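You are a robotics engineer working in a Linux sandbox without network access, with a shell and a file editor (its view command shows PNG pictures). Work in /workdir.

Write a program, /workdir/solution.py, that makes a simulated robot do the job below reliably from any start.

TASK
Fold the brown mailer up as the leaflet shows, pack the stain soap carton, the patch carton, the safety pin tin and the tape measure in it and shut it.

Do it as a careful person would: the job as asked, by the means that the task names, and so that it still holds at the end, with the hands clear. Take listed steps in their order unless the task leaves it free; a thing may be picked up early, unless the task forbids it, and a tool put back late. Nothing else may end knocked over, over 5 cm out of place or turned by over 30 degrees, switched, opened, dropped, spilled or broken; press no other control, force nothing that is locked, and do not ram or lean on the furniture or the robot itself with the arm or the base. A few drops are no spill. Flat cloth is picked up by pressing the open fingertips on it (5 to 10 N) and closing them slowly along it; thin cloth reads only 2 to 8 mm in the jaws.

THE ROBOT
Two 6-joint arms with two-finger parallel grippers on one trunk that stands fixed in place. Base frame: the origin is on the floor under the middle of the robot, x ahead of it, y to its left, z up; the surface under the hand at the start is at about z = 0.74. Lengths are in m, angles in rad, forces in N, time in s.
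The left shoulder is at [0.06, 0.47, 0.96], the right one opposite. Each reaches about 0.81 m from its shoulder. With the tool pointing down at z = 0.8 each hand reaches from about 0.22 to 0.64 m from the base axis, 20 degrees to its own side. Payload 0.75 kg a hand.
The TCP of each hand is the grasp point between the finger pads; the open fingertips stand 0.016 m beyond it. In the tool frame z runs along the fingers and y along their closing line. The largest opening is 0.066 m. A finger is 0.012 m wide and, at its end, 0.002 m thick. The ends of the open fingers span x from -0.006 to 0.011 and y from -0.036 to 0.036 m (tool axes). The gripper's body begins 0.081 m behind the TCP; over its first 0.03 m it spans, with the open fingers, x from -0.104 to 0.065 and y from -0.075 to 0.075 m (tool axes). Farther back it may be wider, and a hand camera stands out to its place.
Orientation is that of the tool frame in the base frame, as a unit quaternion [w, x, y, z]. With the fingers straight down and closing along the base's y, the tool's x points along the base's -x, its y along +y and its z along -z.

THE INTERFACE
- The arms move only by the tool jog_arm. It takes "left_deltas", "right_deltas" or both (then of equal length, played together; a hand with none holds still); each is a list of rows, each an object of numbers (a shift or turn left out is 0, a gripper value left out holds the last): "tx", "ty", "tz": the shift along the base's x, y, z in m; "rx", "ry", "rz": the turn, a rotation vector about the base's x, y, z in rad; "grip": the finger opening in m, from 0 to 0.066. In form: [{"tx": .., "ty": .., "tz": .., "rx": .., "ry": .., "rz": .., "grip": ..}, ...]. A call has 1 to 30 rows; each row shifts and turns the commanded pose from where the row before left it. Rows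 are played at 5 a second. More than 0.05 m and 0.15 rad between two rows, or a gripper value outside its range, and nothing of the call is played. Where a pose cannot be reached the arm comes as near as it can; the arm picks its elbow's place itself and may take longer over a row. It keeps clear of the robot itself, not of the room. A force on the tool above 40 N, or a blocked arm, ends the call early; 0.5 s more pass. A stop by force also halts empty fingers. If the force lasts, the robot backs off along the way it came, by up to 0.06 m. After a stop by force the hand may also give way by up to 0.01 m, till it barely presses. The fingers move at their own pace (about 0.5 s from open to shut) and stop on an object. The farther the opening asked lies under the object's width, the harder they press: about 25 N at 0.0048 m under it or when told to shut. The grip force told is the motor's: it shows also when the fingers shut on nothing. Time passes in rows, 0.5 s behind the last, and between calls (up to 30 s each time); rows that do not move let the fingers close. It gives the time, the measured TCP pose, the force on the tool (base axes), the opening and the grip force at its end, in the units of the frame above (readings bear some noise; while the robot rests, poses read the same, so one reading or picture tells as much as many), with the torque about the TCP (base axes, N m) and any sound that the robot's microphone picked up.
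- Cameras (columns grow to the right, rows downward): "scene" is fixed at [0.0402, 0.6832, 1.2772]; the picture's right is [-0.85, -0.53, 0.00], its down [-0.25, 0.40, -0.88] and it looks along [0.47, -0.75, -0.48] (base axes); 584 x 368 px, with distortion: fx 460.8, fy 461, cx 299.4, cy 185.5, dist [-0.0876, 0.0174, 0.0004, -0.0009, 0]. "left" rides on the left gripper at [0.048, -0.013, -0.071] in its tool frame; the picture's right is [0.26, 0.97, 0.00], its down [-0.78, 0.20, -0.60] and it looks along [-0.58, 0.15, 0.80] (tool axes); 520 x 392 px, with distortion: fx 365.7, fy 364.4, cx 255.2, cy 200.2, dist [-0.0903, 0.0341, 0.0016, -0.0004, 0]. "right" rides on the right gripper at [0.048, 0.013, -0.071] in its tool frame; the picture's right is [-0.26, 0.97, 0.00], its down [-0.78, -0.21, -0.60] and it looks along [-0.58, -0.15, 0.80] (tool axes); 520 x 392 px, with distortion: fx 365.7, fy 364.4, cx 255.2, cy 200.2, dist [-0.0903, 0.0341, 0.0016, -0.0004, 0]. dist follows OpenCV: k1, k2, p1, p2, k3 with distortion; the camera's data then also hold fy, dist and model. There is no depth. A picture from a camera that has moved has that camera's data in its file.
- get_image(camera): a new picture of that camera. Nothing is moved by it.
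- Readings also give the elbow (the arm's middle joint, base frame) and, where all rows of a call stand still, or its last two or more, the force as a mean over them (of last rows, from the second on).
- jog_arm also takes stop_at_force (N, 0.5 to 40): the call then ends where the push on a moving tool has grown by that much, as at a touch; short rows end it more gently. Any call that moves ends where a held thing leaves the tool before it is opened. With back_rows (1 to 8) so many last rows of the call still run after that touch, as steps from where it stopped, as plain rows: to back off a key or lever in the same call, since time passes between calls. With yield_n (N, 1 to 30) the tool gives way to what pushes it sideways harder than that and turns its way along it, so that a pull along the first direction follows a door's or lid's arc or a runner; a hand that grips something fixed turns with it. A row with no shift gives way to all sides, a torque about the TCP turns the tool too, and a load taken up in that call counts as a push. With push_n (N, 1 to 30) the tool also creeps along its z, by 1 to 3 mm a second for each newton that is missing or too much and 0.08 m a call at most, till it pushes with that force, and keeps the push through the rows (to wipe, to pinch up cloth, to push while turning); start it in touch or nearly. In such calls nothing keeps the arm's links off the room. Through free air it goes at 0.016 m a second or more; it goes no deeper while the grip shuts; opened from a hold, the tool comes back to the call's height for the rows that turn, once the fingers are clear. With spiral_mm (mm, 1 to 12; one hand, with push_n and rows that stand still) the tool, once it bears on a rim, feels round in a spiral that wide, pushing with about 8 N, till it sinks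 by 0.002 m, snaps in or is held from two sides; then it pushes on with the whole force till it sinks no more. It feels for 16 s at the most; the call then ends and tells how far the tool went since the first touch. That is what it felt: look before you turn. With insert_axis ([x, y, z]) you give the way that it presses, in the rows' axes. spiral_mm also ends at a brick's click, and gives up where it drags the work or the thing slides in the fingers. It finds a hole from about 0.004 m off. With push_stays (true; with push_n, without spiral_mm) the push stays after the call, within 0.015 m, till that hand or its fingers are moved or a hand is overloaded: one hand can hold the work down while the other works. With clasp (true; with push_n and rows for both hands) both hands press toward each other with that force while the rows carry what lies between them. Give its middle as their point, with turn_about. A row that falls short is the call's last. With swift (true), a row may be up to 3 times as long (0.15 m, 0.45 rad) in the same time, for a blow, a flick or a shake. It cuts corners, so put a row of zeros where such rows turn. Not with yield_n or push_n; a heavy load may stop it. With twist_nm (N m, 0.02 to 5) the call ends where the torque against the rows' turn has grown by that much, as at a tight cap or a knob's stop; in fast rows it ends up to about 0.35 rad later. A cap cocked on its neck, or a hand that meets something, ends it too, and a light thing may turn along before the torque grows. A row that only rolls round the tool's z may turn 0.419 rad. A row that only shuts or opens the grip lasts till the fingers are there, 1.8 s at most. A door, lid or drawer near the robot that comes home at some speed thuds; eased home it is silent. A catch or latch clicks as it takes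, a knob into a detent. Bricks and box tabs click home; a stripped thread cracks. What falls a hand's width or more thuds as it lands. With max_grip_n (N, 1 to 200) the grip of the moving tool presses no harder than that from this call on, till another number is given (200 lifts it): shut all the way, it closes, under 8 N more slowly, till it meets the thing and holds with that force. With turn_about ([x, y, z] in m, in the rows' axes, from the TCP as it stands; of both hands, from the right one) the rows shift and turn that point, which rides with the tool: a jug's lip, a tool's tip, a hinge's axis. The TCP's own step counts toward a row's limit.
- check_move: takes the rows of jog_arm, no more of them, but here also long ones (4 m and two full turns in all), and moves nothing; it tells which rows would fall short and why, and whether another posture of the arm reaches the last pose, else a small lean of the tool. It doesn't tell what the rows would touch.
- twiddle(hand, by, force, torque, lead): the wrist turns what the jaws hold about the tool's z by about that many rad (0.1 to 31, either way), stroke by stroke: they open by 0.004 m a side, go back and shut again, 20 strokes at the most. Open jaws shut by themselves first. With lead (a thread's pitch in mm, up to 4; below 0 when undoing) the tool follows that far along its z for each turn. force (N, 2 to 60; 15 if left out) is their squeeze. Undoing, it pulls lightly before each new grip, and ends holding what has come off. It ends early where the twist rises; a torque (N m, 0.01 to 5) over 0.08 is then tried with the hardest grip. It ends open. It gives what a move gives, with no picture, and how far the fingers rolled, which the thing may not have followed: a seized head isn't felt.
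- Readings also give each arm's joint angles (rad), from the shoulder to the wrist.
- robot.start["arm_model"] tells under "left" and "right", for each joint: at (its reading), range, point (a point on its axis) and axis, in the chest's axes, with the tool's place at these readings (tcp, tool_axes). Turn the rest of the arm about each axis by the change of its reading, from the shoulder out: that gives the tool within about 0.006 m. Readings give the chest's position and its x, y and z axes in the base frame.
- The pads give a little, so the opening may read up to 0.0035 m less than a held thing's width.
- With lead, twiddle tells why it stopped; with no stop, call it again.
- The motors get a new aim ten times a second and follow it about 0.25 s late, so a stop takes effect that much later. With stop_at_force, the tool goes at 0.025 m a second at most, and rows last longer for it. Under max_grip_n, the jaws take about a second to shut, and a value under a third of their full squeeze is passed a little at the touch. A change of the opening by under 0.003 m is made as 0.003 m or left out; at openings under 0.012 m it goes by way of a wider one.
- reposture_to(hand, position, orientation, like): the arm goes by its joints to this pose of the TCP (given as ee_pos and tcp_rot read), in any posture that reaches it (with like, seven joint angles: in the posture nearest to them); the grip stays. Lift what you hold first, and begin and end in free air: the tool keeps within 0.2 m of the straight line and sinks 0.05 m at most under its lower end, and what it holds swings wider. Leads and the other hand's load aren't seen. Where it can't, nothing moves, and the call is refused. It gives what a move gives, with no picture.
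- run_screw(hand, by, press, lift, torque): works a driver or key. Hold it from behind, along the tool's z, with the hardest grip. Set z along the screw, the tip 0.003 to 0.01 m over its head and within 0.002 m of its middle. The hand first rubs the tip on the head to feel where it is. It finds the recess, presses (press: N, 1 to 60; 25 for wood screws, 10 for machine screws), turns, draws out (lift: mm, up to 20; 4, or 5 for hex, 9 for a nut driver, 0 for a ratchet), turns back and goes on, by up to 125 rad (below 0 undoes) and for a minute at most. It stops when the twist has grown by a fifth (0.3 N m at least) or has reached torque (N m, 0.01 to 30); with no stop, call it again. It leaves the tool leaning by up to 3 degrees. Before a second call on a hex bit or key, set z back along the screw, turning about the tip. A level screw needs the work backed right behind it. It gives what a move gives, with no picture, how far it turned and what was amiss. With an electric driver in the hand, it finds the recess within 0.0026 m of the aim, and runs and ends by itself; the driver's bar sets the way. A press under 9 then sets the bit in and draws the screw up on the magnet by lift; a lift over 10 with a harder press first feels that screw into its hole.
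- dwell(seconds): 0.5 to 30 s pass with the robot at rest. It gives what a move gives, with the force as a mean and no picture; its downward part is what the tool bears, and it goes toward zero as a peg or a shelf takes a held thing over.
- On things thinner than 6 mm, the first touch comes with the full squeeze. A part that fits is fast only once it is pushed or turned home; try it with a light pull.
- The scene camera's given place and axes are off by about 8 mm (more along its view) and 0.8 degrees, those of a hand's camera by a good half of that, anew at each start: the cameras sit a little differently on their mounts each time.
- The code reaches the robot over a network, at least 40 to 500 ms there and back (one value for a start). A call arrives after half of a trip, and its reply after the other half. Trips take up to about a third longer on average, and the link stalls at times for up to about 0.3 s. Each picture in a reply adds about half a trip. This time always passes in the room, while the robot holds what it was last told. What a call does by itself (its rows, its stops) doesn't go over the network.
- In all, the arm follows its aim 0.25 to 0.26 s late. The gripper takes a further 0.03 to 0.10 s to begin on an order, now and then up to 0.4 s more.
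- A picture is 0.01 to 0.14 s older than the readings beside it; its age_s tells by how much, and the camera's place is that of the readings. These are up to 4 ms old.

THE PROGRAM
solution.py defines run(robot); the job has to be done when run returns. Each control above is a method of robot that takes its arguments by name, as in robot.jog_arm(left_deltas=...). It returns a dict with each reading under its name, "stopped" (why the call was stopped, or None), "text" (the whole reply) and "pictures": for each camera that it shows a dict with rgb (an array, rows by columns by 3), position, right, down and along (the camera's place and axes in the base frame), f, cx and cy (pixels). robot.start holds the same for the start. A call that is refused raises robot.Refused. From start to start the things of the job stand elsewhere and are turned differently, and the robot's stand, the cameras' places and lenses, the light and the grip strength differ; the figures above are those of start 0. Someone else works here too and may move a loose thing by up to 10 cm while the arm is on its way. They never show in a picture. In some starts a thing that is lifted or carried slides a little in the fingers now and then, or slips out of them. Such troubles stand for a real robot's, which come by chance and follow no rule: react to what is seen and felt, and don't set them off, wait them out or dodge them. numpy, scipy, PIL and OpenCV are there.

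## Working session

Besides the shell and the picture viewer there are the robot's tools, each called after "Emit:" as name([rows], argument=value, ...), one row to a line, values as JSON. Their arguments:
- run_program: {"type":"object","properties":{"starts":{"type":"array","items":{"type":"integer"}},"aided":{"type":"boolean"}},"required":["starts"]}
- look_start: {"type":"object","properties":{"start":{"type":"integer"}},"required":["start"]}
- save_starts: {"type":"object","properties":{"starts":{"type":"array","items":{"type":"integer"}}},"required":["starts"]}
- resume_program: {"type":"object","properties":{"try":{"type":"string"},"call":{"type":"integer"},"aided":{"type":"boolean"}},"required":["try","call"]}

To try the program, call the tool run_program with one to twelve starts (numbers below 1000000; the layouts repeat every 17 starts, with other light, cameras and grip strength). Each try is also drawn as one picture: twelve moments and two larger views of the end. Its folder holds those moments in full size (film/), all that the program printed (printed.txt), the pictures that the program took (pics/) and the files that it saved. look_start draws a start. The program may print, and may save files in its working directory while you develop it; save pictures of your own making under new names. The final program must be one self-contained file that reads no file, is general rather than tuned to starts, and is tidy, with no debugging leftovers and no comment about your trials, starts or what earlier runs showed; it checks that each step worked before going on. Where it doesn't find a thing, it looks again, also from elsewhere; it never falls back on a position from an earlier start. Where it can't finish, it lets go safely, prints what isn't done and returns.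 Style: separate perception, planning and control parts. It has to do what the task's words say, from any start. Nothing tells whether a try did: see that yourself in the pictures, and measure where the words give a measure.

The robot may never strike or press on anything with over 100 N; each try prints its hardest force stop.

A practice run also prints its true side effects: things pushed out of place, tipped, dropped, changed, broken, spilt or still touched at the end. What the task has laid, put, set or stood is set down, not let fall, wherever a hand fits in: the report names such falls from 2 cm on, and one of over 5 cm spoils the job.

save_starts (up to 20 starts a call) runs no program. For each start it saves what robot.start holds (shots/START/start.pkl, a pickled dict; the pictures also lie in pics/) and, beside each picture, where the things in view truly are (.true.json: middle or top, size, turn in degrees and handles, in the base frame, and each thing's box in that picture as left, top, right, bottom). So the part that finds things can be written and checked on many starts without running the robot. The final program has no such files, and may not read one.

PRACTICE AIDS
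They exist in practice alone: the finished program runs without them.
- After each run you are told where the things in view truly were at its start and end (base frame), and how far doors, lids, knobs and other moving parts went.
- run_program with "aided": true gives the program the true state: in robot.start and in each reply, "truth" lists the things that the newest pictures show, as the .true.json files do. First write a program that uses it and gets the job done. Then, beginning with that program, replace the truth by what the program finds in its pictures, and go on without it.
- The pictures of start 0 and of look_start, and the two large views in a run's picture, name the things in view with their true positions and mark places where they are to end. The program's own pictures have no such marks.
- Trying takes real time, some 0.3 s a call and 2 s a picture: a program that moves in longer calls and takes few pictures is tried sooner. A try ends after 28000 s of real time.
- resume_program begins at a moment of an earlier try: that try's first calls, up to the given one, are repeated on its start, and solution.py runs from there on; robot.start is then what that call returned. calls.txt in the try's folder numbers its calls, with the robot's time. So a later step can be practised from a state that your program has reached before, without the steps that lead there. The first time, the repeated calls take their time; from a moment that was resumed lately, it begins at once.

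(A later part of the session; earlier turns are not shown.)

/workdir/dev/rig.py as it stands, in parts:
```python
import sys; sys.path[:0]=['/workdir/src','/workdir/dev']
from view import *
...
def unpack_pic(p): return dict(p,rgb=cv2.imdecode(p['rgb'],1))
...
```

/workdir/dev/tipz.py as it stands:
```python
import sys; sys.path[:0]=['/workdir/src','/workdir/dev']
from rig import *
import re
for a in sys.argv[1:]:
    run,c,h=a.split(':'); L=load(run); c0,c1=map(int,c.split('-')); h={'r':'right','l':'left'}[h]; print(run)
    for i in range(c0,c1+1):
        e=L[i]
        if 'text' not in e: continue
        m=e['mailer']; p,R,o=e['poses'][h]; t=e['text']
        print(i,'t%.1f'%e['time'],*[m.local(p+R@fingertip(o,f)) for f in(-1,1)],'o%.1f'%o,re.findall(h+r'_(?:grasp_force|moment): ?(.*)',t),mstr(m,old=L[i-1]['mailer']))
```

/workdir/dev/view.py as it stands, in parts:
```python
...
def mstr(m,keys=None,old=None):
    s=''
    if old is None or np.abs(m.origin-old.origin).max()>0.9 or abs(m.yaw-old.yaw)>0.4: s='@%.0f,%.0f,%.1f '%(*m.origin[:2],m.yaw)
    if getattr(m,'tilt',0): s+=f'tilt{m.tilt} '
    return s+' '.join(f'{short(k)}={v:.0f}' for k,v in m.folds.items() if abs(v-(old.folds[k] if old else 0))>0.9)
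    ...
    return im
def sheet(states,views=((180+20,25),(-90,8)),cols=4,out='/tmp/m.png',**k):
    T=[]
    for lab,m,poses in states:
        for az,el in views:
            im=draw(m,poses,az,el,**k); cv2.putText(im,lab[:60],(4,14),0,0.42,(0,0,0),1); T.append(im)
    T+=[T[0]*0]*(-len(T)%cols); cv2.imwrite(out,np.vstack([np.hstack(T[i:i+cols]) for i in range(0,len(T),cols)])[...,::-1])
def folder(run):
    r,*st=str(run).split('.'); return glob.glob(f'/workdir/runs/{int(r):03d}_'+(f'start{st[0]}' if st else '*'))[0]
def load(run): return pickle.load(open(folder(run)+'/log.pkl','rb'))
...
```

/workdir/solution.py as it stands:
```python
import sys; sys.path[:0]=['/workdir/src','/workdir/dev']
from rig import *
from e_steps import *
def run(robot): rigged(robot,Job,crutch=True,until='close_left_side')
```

```bash
cd /workdir; for d in runs/062*; do echo $d; grep -E "==|CRUTCH|heard|stop" $d/trace.txt | cut -c1-170; done
```

```text
runs/062_start1
== calibrate: call 39 t=60 @276,-60,5.9 
== survey: call 41 t=71 @276,-60,5.9 
== take_wing: call 65 t=110 @275,-126,3.9 F=-3 L=-1 T=2 rw=21
== raise_lid: call 77 t=128 @384,-198,1.0 F=-3 B=40 L=2 T=3 lo=1 lw=1 rfe=2 rbe=2 rw=10
== crease_front_wall: call 85 t=142 @382,-195,1.1 F=25 B=38 L=2 T=3 lo=2 lt=1 li=1 lw=1 rfe=1 rbe=2 rt=1 ri=1 rw=9
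== overfold_back_wall: call 93 t=165 @381,-193,1.1 F=25 B=81 L=3 T=2 lw=1 rfe=1 rw=-3
runs/062_start10
== calibrate: call 39 t=63 @295,-242,-12.1 
== survey: call 41 t=74 @295,-242,-12.1 
== take_wing: call 58 t=104 @295,-240,-12.0 L=-2 T=1 ro=1 rw=21
== raise_lid: call 70 t=122 @384,-242,1.6 B=40 L=2 T=2 lbe=1 rw=10
== crease_front_wall: call 78 t=137 @384,-239,1.6 F=25 B=37 L=2 T=2 lbe=2 rw=9
== overfold_back_wall: call 86 t=160 @383,-238,1.8 F=25 B=81 L=4 lw=2 rfe=1 rw=-4
runs/062_start3
== calibrate: call 39 t=57 @235,-176,-3.9 
== survey: call 41 t=68 @235,-176,-3.9 
== take_wing: call 58 t=95 @234,-175,-4.0 F=1 L=-1 T=1 lbe=1 rw=21
== raise_lid: call 70 t=112 @386,-201,0.5 B=39 L=3 T=2 lbe=1 lw=1 rw=9
== crease_front_wall: call 78 t=125 @386,-199,-0.0 F=24 B=37 L=2 T=1 lw=1 rw=9
== overfold_back_wall: call 86 t=147 @385,-196,0.3 F=24 B=81 L=3 lbe=-3 lw=6 rbe=-1 rw=-2
== pry_side_walls: call 159 t=237 @381,-200,-1.4 F=24 B=78 L=4 T=-2 lbe=-6 lo=2 lt=-1 li=16 lw=5 rbe=-2 ri=14 rw=-2
== overfold_front_wall: call 167 t=256 @381,-201,-1.5 F=76 B=78 L=4 T=-1 lbe=-6 lo=2 lt=-2 li=15 lw=5 rbe=-2 ri=14 rw=-2
== fold_all_ears: call 202 t=314 @391,-197,4.1 F=61 B=62 lfe=87 lbe=82 li=17 lw=7 rfe=87 rbe=81 ri=14 rw=-3
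215   look @391,-189,3.5 B=83 L=4 lfe=96 lbe=91 lo=6 rbe=85 ro=66 ri=15 [203 0.50] d-1,-7,1.4 dB=3 dL=-3 dlfe=-10 dlbe=-11 dlo=-6 drbe=4 dro=14 drt=3 CRUTCH
220   look @402,-158,-0.5 F=92 B=88 T=-2 lfe=121 lbe=108 lo=1 rfe=89 rbe=88 ro=69 ri=-26 [185 0.78] d-8,-25,0.2 dF=-6 dL=4 dlfe=-25 dlbe=-17 dlo=5 drbe=-3 dro=12 drt=5 dr
222 roll_side_w L 5,56,47 e22,13,-4 F0,2,2 o3 | R -19,-107,38 e13,-18,28 F-1,-1,5 o33 g5  stopped in row 8 (right hand): the force on the tool passed its limit at 46 N (t
runs/062_start4
== calibrate: call 39 t=55 @313,-238,-2.3 
== survey: call 41 t=66 @313,-238,-2.3 
== take_wing: call 58 t=91 @313,-236,-2.5 T=1 rw=20
== raise_lid: call 70 t=107 @384,-198,1.0 B=38 L=4 T=2 lw=1 rw=9
== crease_front_wall: call 78 t=119 @382,-194,1.0 F=24 B=37 L=2 T=2 lw=1 rw=9
== overfold_back_wall: call 86 t=141 @381,-190,1.1 F=24 B=80 L=4 rw=-2
== pry_side_walls: call 135 t=198 @386,-187,2.5 F=23 B=78 L=4 lbe=-1 lo=1 lt=1 li=18 rbe=-1 ri=18 rw=-2
== overfold_front_wall: call 143 t=216 @387,-187,2.4 F=76 B=78 L=4 lbe=-1 lo=1 lt=1 li=17 rbe=-1 ri=18 rw=-2
155   look @416,-185,16.3 B=87 L=7 lo=0 lt=-0 li=22 lw=-29 rfe=-1 rbe=132 ri=20 [330 0.84] d-7,4,-0.1 dB=-6 dli=-4 dlw=28 drbe=-50 drw=4 CRUTCH
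161   look F=62 rfe=84 rbe=72 [302 0.88] d-3,-6,-0.9 dF=9 drbe=59 CRUTCH
172   look B=65 L=6 lbe=81 lw=-14 rbe=72 [349 0.82] d2,8,-0.8 dB=12 dL=-5 dlw=-18 CRUTCH
```

```bash
cd /workdir && python3 dev/tipz.py 62.1:94-118:r 62.4:87-135:r 62.3:87-159:r | cut -c1-150 | grep -v " [789][0-9]\.[0-9]\] \["
```

```text
62.1
98 t172.0 [ -39.7 -242.3    2.8] [ -39.7 -176.2    1.3] o66.1 ['[0.36, 0.02, 0.04]', '0.4'] 
99 t173.3 [ -39.4 -242.5   -1.6] [ -39.8 -177.1    4.9] o65.7 ['[-0.74, -0.01, -0.06]', '0.1'] 
100 t176.2 [ -39.6 -234.9   -1.5] [ -39.8 -180.3    1.2] o54.7 ['[0.41, 0.0, 0.16]', '8.7'] @382,-195,0.8 
101 t179.2 [ -40.4 -211.7   33.4] [ -40.2 -180.3    3. ] o43.7 ['[0.1, -0.04, 0.0]', '0.1'] @382,-196,0.4 
110 t188.4 [ -39.7 -241.6    2.9] [ -40.  -175.5    1.5] o66.1 ['[0.23, 0.06, -0.05]', '0.1'] 
111 t189.8 [ -39.8 -241.4   -1.5] [ -40.3 -176.1    5.1] o65.7 ['[-0.57, 0.1, 0.05]', '0.0'] 
112 t191.9 [ -41.2 -239.3   -1.8] [ -40.8 -186.6    1.2] o52.8 ['[-0.54, 0.17, -0.02]', '4.7'] @383,-196,0.5 
113 t194.9 [ -40.7 -216.5   32.6] [ -40.2 -185.9    3. ] o42.6 ['[0.07, 0.01, -0.02]', '0.0'] @382,-198,0.3 
62.4
91 t145.7 [ -38.9 -241.1    3.6] [ -39.  -175.1    2. ] o66.0 ['[0.57, -0.08, 0.02]', '0.2'] 
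92 t146.9 [ -38.6 -240.9   -0.8] [ -39.1 -175.2    5.6] o66.0 ['[-0.64, 0.05, 0.05]', '0.3'] @381,-189,1.1 
93 t149.1 [ -38.9 -235.7   -0.6] [ -39.3 -177.     2. ] o58.8 ['[0.22, -0.11, 0.11]', '5.8'] @381,-190,1.1 
94 t152.4 [ -38.6 -216.9   46.5] [ -38.3 -175.1    5.1] o58.8 ['[0.5, -0.06, 0.06]', '8.3'] @383,-190,0.7 ri=47
104 t162.3 [-39.5 175.8   1.7] [-39.1 241.8   2.4] o66.0 ['[-0.45, -0.07, 0.0]', '0.8'] 
105 t163.5 [-39.6 175.7   5.2] [-39.6 240.3  -1.8] o65.0 ['[0.63, -0.08, 0.09]', '0.1'] 
106 t165.5 [-40.1 183.3   1.5] [-40.  236.7  -1.2] o53.5 ['[-0.53, 0.06, -0.01]', '7.9'] 
107 t168.3 [-40.  183.1   2.9] [-40.5 213.8  32.6] o42.7 ['[-0.15, 0.05, 0.02]', '0.0'] @384,-190,1.0 
108 t170.6 [-40.  182.4  61.5] [-39.4 241.2  91.3] o66.0 ['[0.06, -0.01, 0.03]', '0.1'] @384,-191,1.1 
116 t175.7 [-38.6 175.7   1.6] [-38.8 241.7   2.5] o66.0 ['[-0.46, 0.06, 0.07]', '0.1'] 
117 t177.0 [-38.9 176.2   5.8] [-39.3 241.3  -1.1] o65.5 ['[0.64, -0.03, 0.04]', '0.0'] 
118 t179.2 [-39.2 181.9   1.5] [-39.1 236.6  -1.2] o54.7 ['[-0.51, 0.11, -0.17]', '7.9'] 
119 t182.0 [-38.9 181.3   2.9] [-38.4 212.4  33.2] o43.4 ['[-0.13, 0.0, -0.03]', '0.1'] @390,-187,3.3 lt=-3 li=4
120 t184.2 [-38.1 182.6  61.4] [-35.8 241.4  91.3] o66.0 ['[0.04, -0.03, 0.03]', '0.2'] @390,-188,3.3 lt=-1 li=8
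128 t189.2 [-39.9 172.3   1.8] [-40.1 238.1   1.9] o65.8 ['[-0.14, 0.01, 0.05]', '0.1'] lt=-0
129 t190.4 [-39.7 172.5   5.8] [-39.9 237.9  -1.3] o65.8 ['[0.51, 0.04, 0.05]', '0.2'] @391,-190,3.7 
130 t192.6 [-40.5 176.2   1.6] [-40.1 236.6  -1.1] o60.5 ['[-0.57, 0.09, -0.19]', '5.9'] lt=-2 li=7
131 t195.4 [-40.2 174.1   3.5] [-40.3 217.5  45.9] o60.7 ['[-0.42, -0.21, 0.25]', '6.5'] @398,-185,6.3 lt=0 li=50
132 t197.6 [-40.9 177.   60.3] [-42.1 235.5  89.9] o65.5 ['[0.04, 0.02, 0.01]', '0.1'] @387,-187,2.5 li=22
62.3
91 t152.9 [ -41.2 -242.5    3.8] [ -41.2 -176.5    2.2] o66.0 ['[0.36, 0.08, -0.01]', '0.0'] 
92 t154.3 [ -41.  -242.5   -1.1] [ -41.  -176.8    5.5] o66.0 ['[-0.65, 0.02, -0.01]', '0.1'] 
93 t156.6 [ -41.1 -240.7   -1.3] [ -41.3 -183.3    1.8] o57.5 ['[-0.13, -0.05, 0.17]', '5.4'] @385,-197,-0.1 
94 t159.5 [ -41.5 -215.2   34.2] [ -41.4 -183.5    3.5] o44.2 ['[0.11, -0.02, -0.05]', '0.0'] @384,-199,-0.1 
103 t167.8 [ -42.5 -243.5    3.4] [ -42.5 -177.5    2. ] o66.0 ['[0.17, 0.03, -0.07]', '0.1'] 
104 t169.1 [ -43.9 -243.6   -1.2] [ -43.4 -178.3    5.5] o65.6 ['[-0.52, 0.1, -0.07]', '0.0'] 
105 t171.2 [ -43.1 -242.    -1.3] [ -43.  -190.1    1.8] o52.0 ['[-0.51, 0.12, -0.02]', '5.6'] @384,-199,-0.3 
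106 t174.0 [ -43.2 -221.5   33.4] [ -42.8 -190.1    3.3] o43.5 ['[0.11, -0.02, 0.01]', '0.0'] @383,-200,-0.3 
115 t182.3 [ -41.1 -244.     3.5] [ -40.4 -178.     2.3] o66.0 ['[0.33, 0.06, 0.05]', '1.0'] 
116 t183.5 [ -41.  -243.8   -1.2] [ -40.6 -178.5    5.4] o65.6 ['[-0.66, 0.06, -0.09]', '0.0'] @384,-199,-0.5 
117 t185.8 [ -41.1 -236.2   -1.3] [ -41.2 -182.6    1.6] o53.7 ['[0.61, 0.05, 0.06]', '7.8'] 
118 t188.7 [ -40.6 -217.2   45.8] [ -40.4 -179.     8.5] o53.4 ['[0.63, 0.28, 0.03]', '7.2'] @385,-200,-1.0 ri=47
123 t194.5 [-49.8  70.6 100.1] [-50.3 136.2 100. ] o65.6 ['[-0.01, -0.05, 0.06]', '0.1'] 
128 t199.2 [-41.3 176.7   2.9] [-41.3 242.3   4. ] o65.6 ['[-0.53, 0.11, -0.01]', '0.0'] 
129 t200.5 [-41.4 176.6   6. ] [-41.2 241.6  -0.6] o65.3 ['[0.49, 0.05, -0.02]', '0.0'] @385,-205,-0.8 
130 t202.6 [-42.1 183.6   2.4] [-41.3 236.6  -0.2] o53.0 ['[-0.25, 0.13, -0.04]', '8.1'] 
131 t205.5 [-41.3 183.4   4.4] [-41.3 213.6  33.9] o42.2 ['[-0.15, 0.06, -0.03]', '0.1'] 
132 t207.8 [-42.6 182.8  59.4] [-42.3 241.5  89.6] o66.0 ['[0.01, -0.01, 0.04]', '0.1'] 
140 t213.7 [-36.7 176.3   2.8] [-36.2 242.3   3.7] o66.0 ['[-0.6, 0.13, -0.09]', '0.0'] 
141 t215.0 [-36.9 175.9   6.5] [-36.8 241.5  -0.2] o66.0 ['[0.51, 0.04, -0.05]', '0.0'] 
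142 t217.1 [-37.5 183.8   2.7] [-37.  237.1   0. ] o53.4 ['[0.02, -0.01, -0.02]', '6.7'] 
143 t220.0 [-37.2 183.1   4.1] [-37.5 213.8  33.9] o42.8 ['[-0.08, 0.03, 0.03]', '0.2'] 
144 t222.3 [-35.6 184.9  63.6] [-35.4 243.4  93.3] o65.6 ['[0.01, -0.01, 0.04]', '0.0'] 
152 t228.6 [-37.8 176.    3. ] [-37.6 241.6   4. ] o65.6 ['[-0.4, 0.08, -0.04]', '0.0'] 
153 t229.8 [-38.  175.8   7.3] [-38.1 240.7  -0.1] o65.3 ['[0.52, 0.03, 0.09]', '0.2'] 
154 t232.1 [-38.7 180.2   2.6] [-38.2 236.9   0.1] o56.8 ['[-0.6, 0.17, -0.17]', '5.6'] 
155 t235.0 [-38.6 177.    7.5] [-38.8 217.3  47.6] o56.8 ['[-0.56, 0.09, 0.22]', '5.4'] @391,-200,1.6 li=46
156 t237.3 [-39.9 176.2  63.2] [-41.3 235.1  93. ] o66.0 ['[0.03, -0.04, 0.01]', '0.0'] @382,-201,-1.5 li=18
```

```bash
cd /workdir && sed -n '/== pry_side/,$p' runs/062_start4/trace.txt | cut -c1-190; echo; sed -n '/== pry_side/,$p' runs/062_start3/trace.txt | cut -c1-190
```

```text
== pry_side_walls: call 135 t=198 @386,-187,2.5 F=23 B=78 L=4 lbe=-1 lo=1 lt=1 li=18 rbe=-1 ri=18 rw=-2
136 overfold_fr R -59,-26,91 e1,2,1 F3,2,-2 o66  
137 overfold_fr R -105,-28,81 e2,0,1 F4,3,-1 o60  
140   look li=17 [604 0.99] 
141 overfold_fr L 33,84,4 e0,0,1 F2,-2,18 o26 | R -103,-27,14 e-0,1,-1 F1,0,2 o60  
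142 overfold_fr R -6,-28,41 e2,-1,4 F-7,-2,4 o41 g3  
143 overfold_fr R -57,-28,103 e2,-0,1 F3,2,-1 o40  
== overfold_front_wall: call 143 t=216 @387,-187,2.4 F=76 B=78 L=4 lbe=-1 lo=1 lt=1 li=17 rbe=-1 ri=18 rw=-2
144 fold_all_ea R -59,-30,129 e-0,-2,-1 F-0,0,-2 o40  
145 fold_ears R -36,-206,119 F1,1,1 o66  
146 fold_ears R -30,-230,110 e0,-0,0 F-0,1,1 o66  
149   look @390,-187,4.3 F=75 lw=-1 [296 0.94] dli=-4
150 fold_ears R 106,-160,40 e10,-18,8 F5,-7,7 o31  
151 fold_ears L 40,89,4 e8,6,1 F-1,5,20 o26 | R 57,-57,40 e-0,5,-1 F2,-0,-3 o0 g11  
152 fold_ears L 40,89,4 e8,6,1 F-1,5,20 o26 | R 27,-174,114 e-6,4,-3 F-0,-0,-2 o0 g11  
155   look @416,-185,16.3 B=87 L=7 lo=0 lt=-0 li=22 lw=-29 rfe=-1 rbe=132 ri=20 [330 0.84] d-7,4,-0.1 dB=-6 dli=-4 dlw=28 drbe=-50 drw=4 CRUTCH
156 fold_ears L 32,84,4 e9,4,1 F0,5,20 o26 | R -98,-139,30 e-1,3,-0 F1,-1,2 o0 g11  
157 fold_ears L 31,83,4 e8,4,1 F0,5,20 o26 | R -63,-60,41 e-4,1,0 F-3,0,2 o0 g12  
158 fold_ears L 31,83,4 e8,4,1 F0,4,20 o26 | R -37,-176,116 e-1,2,-2 F-1,1,-3 o0 g10  
161   look F=62 rfe=84 rbe=72 [302 0.88] d-3,-6,-0.9 dF=9 drbe=59 CRUTCH
162 fold_all_ea L 11,145,91 e-1,3,-2 F2,-6,-2 o26 | R -0,-149,5 e-0,1,2 F0,1,22 o40  
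163 fold_ears L -29,231,110 e1,1,0 F2,-4,-2 o66  
166   look @418,-186,14.6 B=83 L=4 rbe=70 [445 0.91] 
167 fold_ears L 86,142,35 e-6,0,0 F-3,4,1 o0  
168 fold_ears L 55,61,42 e2,-1,3 F-1,3,3 o0  
169 fold_ears L 32,177,112 e2,-1,-1 F2,-4,-3 o0  
172   look B=65 L=6 lbe=81 lw=-14 rbe=72 [349 0.82] d2,8,-0.8 dB=12 dL=-5 dlw=-18 CRUTCH

== pry_side_walls: call 159 t=237 @381,-200,-1.4 F=24 B=78 L=4 T=-2 lbe=-6 lo=2 lt=-1 li=16 lw=5 rbe=-2 ri=14 rw=-2
160 overfold_fr R -58,-28,88 e2,-0,-2 F3,2,-2 o66  
161 overfold_fr R -104,-28,79 e1,0,-2 F3,2,-2 o57  
164   look @381,-201,-1.5 li=15 [589 0.98] 
165 overfold_fr L 33,86,3 e0,2,0 F-3,7,20 o26 | R -102,-29,16 e0,-1,-0 F0,0,2 o57  
166 overfold_fr R -7,-30,38 e1,-2,1 F-6,-2,4 o40 g2  
167 overfold_fr R -57,-28,101 e1,-0,-1 F3,2,-1 o39  
== overfold_front_wall: call 167 t=256 @381,-201,-1.5 F=76 B=78 L=4 T=-1 lbe=-6 lo=2 lt=-2 li=15 lw=5 rbe=-2 ri=14 rw=-2
168 fold_all_ea R -60,-31,129 e-1,-3,-1 F-1,0,-3 o39  
169 fold_ears R -35,-208,117 F1,0,1 o66  
170 fold_ears R -30,-229,111 e0,1,1 F1,0,1 o66  
173   look @384,-202,1.0 F=76 [252 0.87] d-2,0,0.1 
174 fold_ears R 111,-160,39 e14,-18,7 F5,-10,8 o32  
175 fold_ears R 54,-56,39 e-3,6,-1 F3,-1,-3 o0 g4  
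176 fold_ears R 29,-174,111 e-4,5,-5 F0,-0,-3 o0 g4  
179   look @394,-203,4.2 F=75 B=72 L=1 rbe=83 ro=-0 [333 0.90] d-0,-2,0.1 dB=3 dL=-3 drbe=5
180 fold_ears R -102,-139,30 e-5,3,-1 F0,-1,2 o0 g4  
181 fold_ears R -62,-59,38 e-3,3,-3 F-1,-0,2 o0 g5  
182 fold_ears R -36,-174,115 e-1,4,-2 F0,1,-2 o0 g4  
185   look @392,-203,4.1 F=66 B=71 rfe=83 [290 0.84] d-2,-2,0.2 dF=3 dL=-3 drbe=5
186 fold_all_ea L 11,142,93 e0,-2,-0 F3,-4,-2 o26 | R -1,-148,5 e-1,2,2 F-0,0,19 o40  
187 fold_ears L -28,231,108 e2,1,-2 F2,-4,-1 o66  
190   look @391,-199,4.1 F=64 L=2 T=-0 lo=0 li=17 rfe=86 rbe=81 rw=-2 [401 0.92] drbe=3
191 fold_ears L 94,142,27 e-5,-0,-1 F-4,3,3 o0  
192 fold_ears L 67,66,41 e5,5,0 F-3,5,3 o0  
193 fold_ears L 41,178,120 e2,-0,0 F3,-2,-2 o0  
196   look @394,-197,4.0 F=63 B=64 L=-1 lbe=81 lw=7 rfe=88 [335 0.93] d1,2,-0.1 dB=4 dL=-5 dlbe=-3 drfe=3 drbe=3
197 fold_ears L -103,149,29 e-1,7,5 F-1,3,2 o0  
198 fold_ears L -69,62,40 e-2,-0,-2 F-2,5,2 o0  
199 fold_ears L -45,179,120 e1,0,-2 F2,-3,-2 o0  
202   look @391,-197,4.1 F=61 B=62 lfe=87 lbe=82 [313 0.95] dB=3 drfe=3 drbe=3
== fold_all_ears: call 202 t=314 @391,-197,4.1 F=61 B=62 lfe=87 lbe=82 li=17 lw=7 rfe=87 rbe=81 ri=14 rw=-3
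203 square_wall L -7,81,79 e-7,-2,0 F-2,3,2 o66  
204 square_wall L -4,80,69 e-3,-3,2 F-1,2,8 o65  
205 square_wall L -2,80,52 e-2,-2,1 F-2,2,14 o1  
206 square_wall R -2,-189,73 e-2,2,-0 F0,0,-3 o40  
207 raise_side_ R -52,-256,76 e-0,-0,-0 F3,-2,-2 o66  
210   look @391,-199,4.2 F=87 B=86 lfe=85 rw=-2 [268 0.94] dB=4 dL=-5 drfe=3 drbe=3
211 raise_side_ R -37,-212,22 e-0,2,1 F-2,-0,3 o66  
212 raise_side_ R -38,-88,82 e0,-1,-1 F-1,-3,1 o66  
215   look @391,-189,3.5 B=83 L=4 lfe=96 lbe=91 lo=6 rbe=85 ro=66 ri=15 [203 0.50] d-1,-7,1.4 dB=3 dL=-3 dlfe=-10 dlbe=-11 dlo=-6 drbe=4 dro=14 drt=3 CRUTCH
216 roll_side_w R -40,-85,110 e-0,-3,-2 F-4,-5,3 o66  
217 roll_side_w L 14,81,47 e15,7,-3 F3,2,11 o3 | R -32,-115,85 e-0,-2,-0 F-0,-4,5 o4  
220   look @402,-158,-0.5 F=92 B=88 T=-2 lfe=121 lbe=108 lo=1 rfe=89 rbe=88 ro=69 ri=-26 [185 0.78] d-8,-25,0.2 dF=-6 dL=4 dlfe=-25 dlbe=-17 dlo=5 drbe=-3 dro=12 drt=5 dri=46 CRUTCH
221 roll_side_w L -3,51,47 e14,8,-4 F2,0,11 o3 | R -32,-100,49 e-1,-5,-6 F-1,-2,0 o27  
222 roll_side_w L 5,56,47 e22,13,-4 F0,2,2 o3 | R -19,-107,38 e13,-18,28 F-1,-1,5 o33 g5  stopped in row 8 (right hand): the force on the tool passed its limit at 46 N (the readings are from
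```

```bash
cd /workdir && cat > dev/tr.py <<'E'
import sys; sys.path[:0]=['/workdir/src','/workdir/dev']
from rig import *
run,c=sys.argv[1].split(':'); L=load(run); c0,c1=map(int,c.split('-')); T={int(l.split()[0]):l.rstrip() for l in open(folder(run)+'/trace.txt') if l[0].isdigit()}; old=None
for i in range(c0,min(c1+1,len(L))):
    m=L[i].get('mailer'); s=mstr(m,old=old) if m else ''
    if s.strip(): old=m
    if i in T or s.strip(): print(T.get(i,str(i))[:150].strip(),'=>' if s.strip() else '',s)
E
python3 dev/tr.py 62.3:202-222; cat > dev/pics.py <<'E'
import sys; sys.path[:0]=['/workdir/src','/workdir/dev']
from rig import *
T=[]
for a in sys.argv[1:]:
    run,c=a.split(':'); L=load(run)
    for i in map(int,c.split(',')):
        im=cv2.resize(unpack_pic(L[i]['picture'])['rgb'],(440,310),interpolation=cv2.INTER_AREA); cv2.putText(im,f"{run} {i} {L[i]['camera']}",(4,14),0,0.45,(255,0,0),1); T.append(im)
cols=min(3,len(T)); T+=[T[0]*0]*(-len(T)%cols); cv2.imwrite('/tmp/m.png',np.vstack([np.hstack(T[i:i+cols]) for i in range(0,len(T),cols)])[...,::-1])
E
python3 dev/pics.py 62.3:208,209,210,213,214,215
```

```text
202   look @391,-197,4.1 F=61 B=62 lfe=87 lbe=82 [313 0.95] dB=3 drfe=3 drbe=3 => @392,-198,4.2 F=61 B=59 L=4 lfe=85 lbe=83 li=18 lw=7 rfe=84 rbe=78 ri=15 rw=-2
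203 square_wall L -7,81,79 e-7,-2,0 F-2,3,2 o66  
204 square_wall L -4,80,69 e-3,-3,2 F-1,2,8 o65 => F=63
205 square_wall L -2,80,52 e-2,-2,1 F-2,2,14 o1 => F=86 B=83 lbe=81
206 square_wall R -2,-189,73 e-2,2,-0 F0,0,-3 o40  
207 raise_side_ R -52,-256,76 e-0,-0,-0 F3,-2,-2 o66  
210   look @391,-199,4.2 F=87 B=86 lfe=85 rw=-2 [268 0.94] dB=4 dL=-5 drfe=3 drbe=3  
211 raise_side_ R -37,-212,22 e-0,2,1 F-2,-0,3 o66  
212 raise_side_ R -38,-88,82 e0,-1,-1 F-1,-3,1 o66 => @391,-189,3.5 tilt5 lfe=96 lbe=91 lo=6 lt=-18 rfe=87 rbe=85 ro=66 rt=-1
213 => tilt5 
214 => tilt5 
215   look @391,-189,3.5 B=83 L=4 lfe=96 lbe=91 lo=6 rbe=85 ro=66 ri=15 [203 0.50] d-1,-7,1.4 dB=3 dL=-3 dlfe=-10 dlbe=-11 dlo=-6 drbe=4 dro=14 drt=3 => tilt5 lt=-0
216 roll_side_w R -40,-85,110 e-0,-3,-2 F-4,-5,3 o66 => @391,-188,2.8 tilt7 lo=7 rfe=90 rbe=90 ro=90 rt=-8 ri=-9
217 roll_side_w L 14,81,47 e15,7,-3 F3,2,11 o3 | R -32,-115,85 e-0,-2,-0 F-0,-4,5 o4 => @402,-158,-0.5 tilt1 F=92 B=88 L=4 lfe=121 lbe=108 lo=1 rfe=89 rbe=88 ro=69 rt=0 ri=-26
218 => tilt1 
219 => tilt1 
220   look @402,-158,-0.5 F=92 B=88 T=-2 lfe=121 lbe=108 lo=1 rfe=89 rbe=88 ro=69 ri=-26 [185 0.78] d-8,-25,0.2 dF=-6 dL=4 dlfe=-25 dlbe=-17 dlo=5 drb => tilt1 
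221 roll_side_w L -3,51,47 e14,8,-4 F2,0,11 o3 | R -32,-100,49 e-1,-5,-6 F-1,-2,0 o27 => rbe=89 ro=81 ri=-22
222 roll_side_w L 5,56,47 e22,13,-4 F0,2,2 o3 | R -19,-107,38 e13,-18,28 F-1,-1,5 o33 g5  stopped in row 8 (right hand): the force on the tool passed => @409,-151,-1.4 lfe=125 lbe=103 lw=9 rbe=90 ro=90 rt=10 ri=-47
```

View /tmp/m.png

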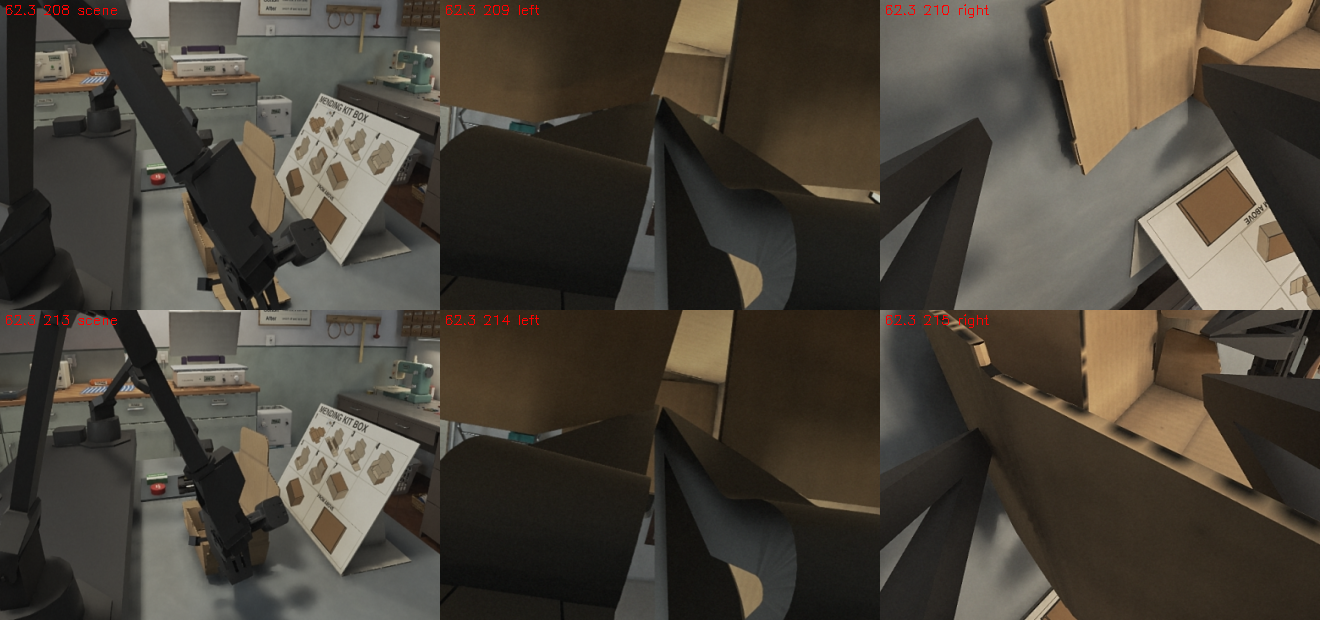

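```bash
cd /workdir && cat > /tmp/fr.py <<'E'
import sys; sys.path[:0]=['/workdir/src','/workdir/dev']
from rig import *
for run in('62.1','62.3','62.4','62.10'):
    L=load(run)
    for h in HANDS:
        E=[e['cmd'][h] for e in L[1:41] if 'text' in e]; G=np.array([e[1] for e in E]); Q=np.array([e[2] for e in E])
        d=np.diff(G,axis=0); err=(Q-G)[1:]; out=[]
        for j in range(6):
            k=np.abs(d[:,j])>0.05; A=np.c_[np.ones(k.sum()),-np.sign(d[k,j])]; x=np.linalg.lstsq(A,err[k,j],rcond=None)[0]
            out.append('%5.1f %5.1f ±%.1f'%(*x*1e3,np.std(err[k,j]-A@x)*1e3))
        print(run,h[0],' | '.join(out))
E
python3 /tmp/fr.py
```

```text
62.1 l  -3.2  -2.1 ±5.3 |   0.9   2.9 ±2.5 |  -1.1   2.8 ±4.9 |  -0.5   1.9 ±2.6 |   1.3  -1.9 ±4.2 |  -1.1  -0.6 ±4.6
62.1 r -27.8  24.3 ±96.5 | -16.4  17.3 ±30.9 |  18.7  20.6 ±37.0 |  38.2  37.4 ±120.4 |  -0.4  -3.0 ±7.3 | 173.5 174.8 ±364.3
62.3 l -10.1   8.9 ±30.5 |  19.9  19.0 ±60.8 | -17.3  15.3 ±47.1 |  18.2  17.7 ±72.8 |   0.9   2.7 ±5.0 |  63.5  63.9 ±163.7
62.3 r  -2.7   4.7 ±25.9 | -15.5  16.9 ±31.3 |  21.9  20.6 ±39.4 |  51.6  48.9 ±140.1 | -27.6  17.0 ±41.8 | 258.2 256.7 ±554.1
62.4 l  -6.2   3.7 ±27.0 |  13.8  13.9 ±39.4 |  -5.4   4.6 ±16.2 |  35.9  37.6 ±108.5 |  -6.0   3.4 ±17.0 |  57.7  55.6 ±136.5
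62.4 r   3.4   2.6 ±12.2 | -30.0  30.1 ±64.5 |  37.2  40.1 ±75.6 |  56.8  55.4 ±151.1 | -21.5  17.8 ±56.0 | 204.7 205.4 ±554.8
62.10 l  -6.9   4.9 ±26.1 |  10.8  11.9 ±33.4 |  -2.0   3.8 ±6.3 |  48.1  49.0 ±115.5 |  -8.0   5.8 ±19.4 |  52.6  52.2 ±133.6
62.10 r   6.8   5.0 ±19.2 | -34.8  36.3 ±71.3 |  56.0  58.8 ±83.0 |  58.8  59.3 ±154.2 | -21.1  23.0 ±61.0 | 252.6 252.4 ±561.3
```

```bash
cd /workdir && cat > /tmp/fr.py <<'E'
import sys; sys.path[:0]=['/workdir/src','/workdir/dev']
from rig import *
for run in('62.1','62.3','62.4','62.10'):
    L=load(run)
    for h in HANDS:
        E=[e['cmd'][h] for e in L[1:41] if 'text' in e]; E=[e for e in E if np.abs(e[1]-e[2]).max()<0.03]; G=np.array([e[1] for e in E]); Q=np.array([e[2] for e in E])
        d=np.diff(G,axis=0); err=(Q-G)[1:]; out=[]
        for j in range(6):
            k=np.abs(d[:,j])>0.05; A=np.c_[np.ones(k.sum()),-np.sign(d[k,j])]; x=np.linalg.lstsq(A,err[k,j],rcond=None)[0]
            out.append('%5.1f %5.1f ±%.1f'%(*x*1e3,np.std(err[k,j]-A@x)*1e3))
        print(run,h[0],len(E),' | '.join(out))
L=load('62.3')
for i in (186,187,191,197,199,203,204): c=L[i]['cmd']['left']; print(i,c[1]*1e3,(c[2]-c[1])*1e3)
E
python3 /tmp/fr.py
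```

```text
62.1 l 14  -3.2  -2.1 ±5.3 |   0.9   2.9 ±2.5 |  -1.1   2.8 ±4.9 |  -0.5   1.9 ±2.6 |   1.3  -1.9 ±4.2 |  -1.1  -0.6 ±4.6
62.1 r 13   0.2  -3.7 ±5.5 |  -1.7   2.6 ±3.3 |   0.9   2.8 ±4.3 |   1.5   0.7 ±5.4 |  -0.4  -3.0 ±7.3 |   0.1   1.4 ±5.5
62.3 l 13  -0.3  -0.9 ±4.4 |   0.8  -0.1 ±4.2 |  -2.6   0.6 ±7.9 |  -0.6  -1.1 ±4.0 |   0.9   2.7 ±5.0 |  -0.6  -0.2 ±6.0
62.3 r 13   4.3  -2.3 ±5.8 |  -1.3   2.7 ±4.2 |   2.6   1.3 ±4.6 |   0.1  -2.6 ±5.7 |  -5.6  -5.0 ±4.8 |   4.0   2.6 ±5.1
62.4 l 13   1.4  -3.8 ±3.6 |   1.5   1.7 ±2.8 |  -1.1   0.4 ±5.3 |  -2.4  -0.7 ±4.3 |   0.2  -2.7 ±5.6 |   3.8   1.7 ±6.6
62.4 r 13  -0.3  -1.1 ±2.1 |   0.8  -0.6 ±4.8 |  -0.3   2.6 ±4.1 |   0.9  -0.5 ±4.2 |  -1.6  -2.1 ±3.8 |  -0.8  -0.1 ±4.9
62.10 l 13   0.3  -2.3 ±3.0 |   0.1   1.2 ±2.2 |   0.1   1.7 ±3.3 |  -3.3  -2.4 ±5.3 |  -1.0  -1.2 ±2.8 |   2.3   1.9 ±6.2
62.10 r 13   1.0  -0.7 ±3.1 |  -0.4   1.8 ±4.8 |   1.9   4.7 ±3.7 |   1.2   1.7 ±2.1 |   0.6   1.3 ±2.3 |  -2.5  -2.6 ±4.5
186 [ 947.7  701.6 1339.1  300.7  505.7 -350.3] [ 0.5  5.9 -9.4  3.4  4.1 -6. ]
187 [  819.9   435.9  1804.3   995.7   500.1 -1373.6] [-3.2  5.4 -3.  -1.6  0.4  3.7]
191 [  659.   1066.1  1045.7  1276.9   761.2 -1714.7] [  5.9 -10.2  25.8  16.5  -9.  -17.1]
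197 [ 1055.7   726.7  1838.1  2543.4   429.  -2687.1] [ -6.5 -26.3  31.4 -15.2   5.    0.9]
199 [  890.6   466.4  1874.4  1858.    395.3 -2079.7] [-3.5  6.6 -2.8 -4.2  5.4  0.9]
203 [  869.3   889.5  1397.6  2010.7   601.7 -2249. ] [11.8 -7.1  9.6  0.7 -5.2 -2.2]
204 [  869.2   915.1  1390.   2034.2   608.7 -2277.8] [  5.   -0.3  -6.1 -12.3   3.2   9.4]
```

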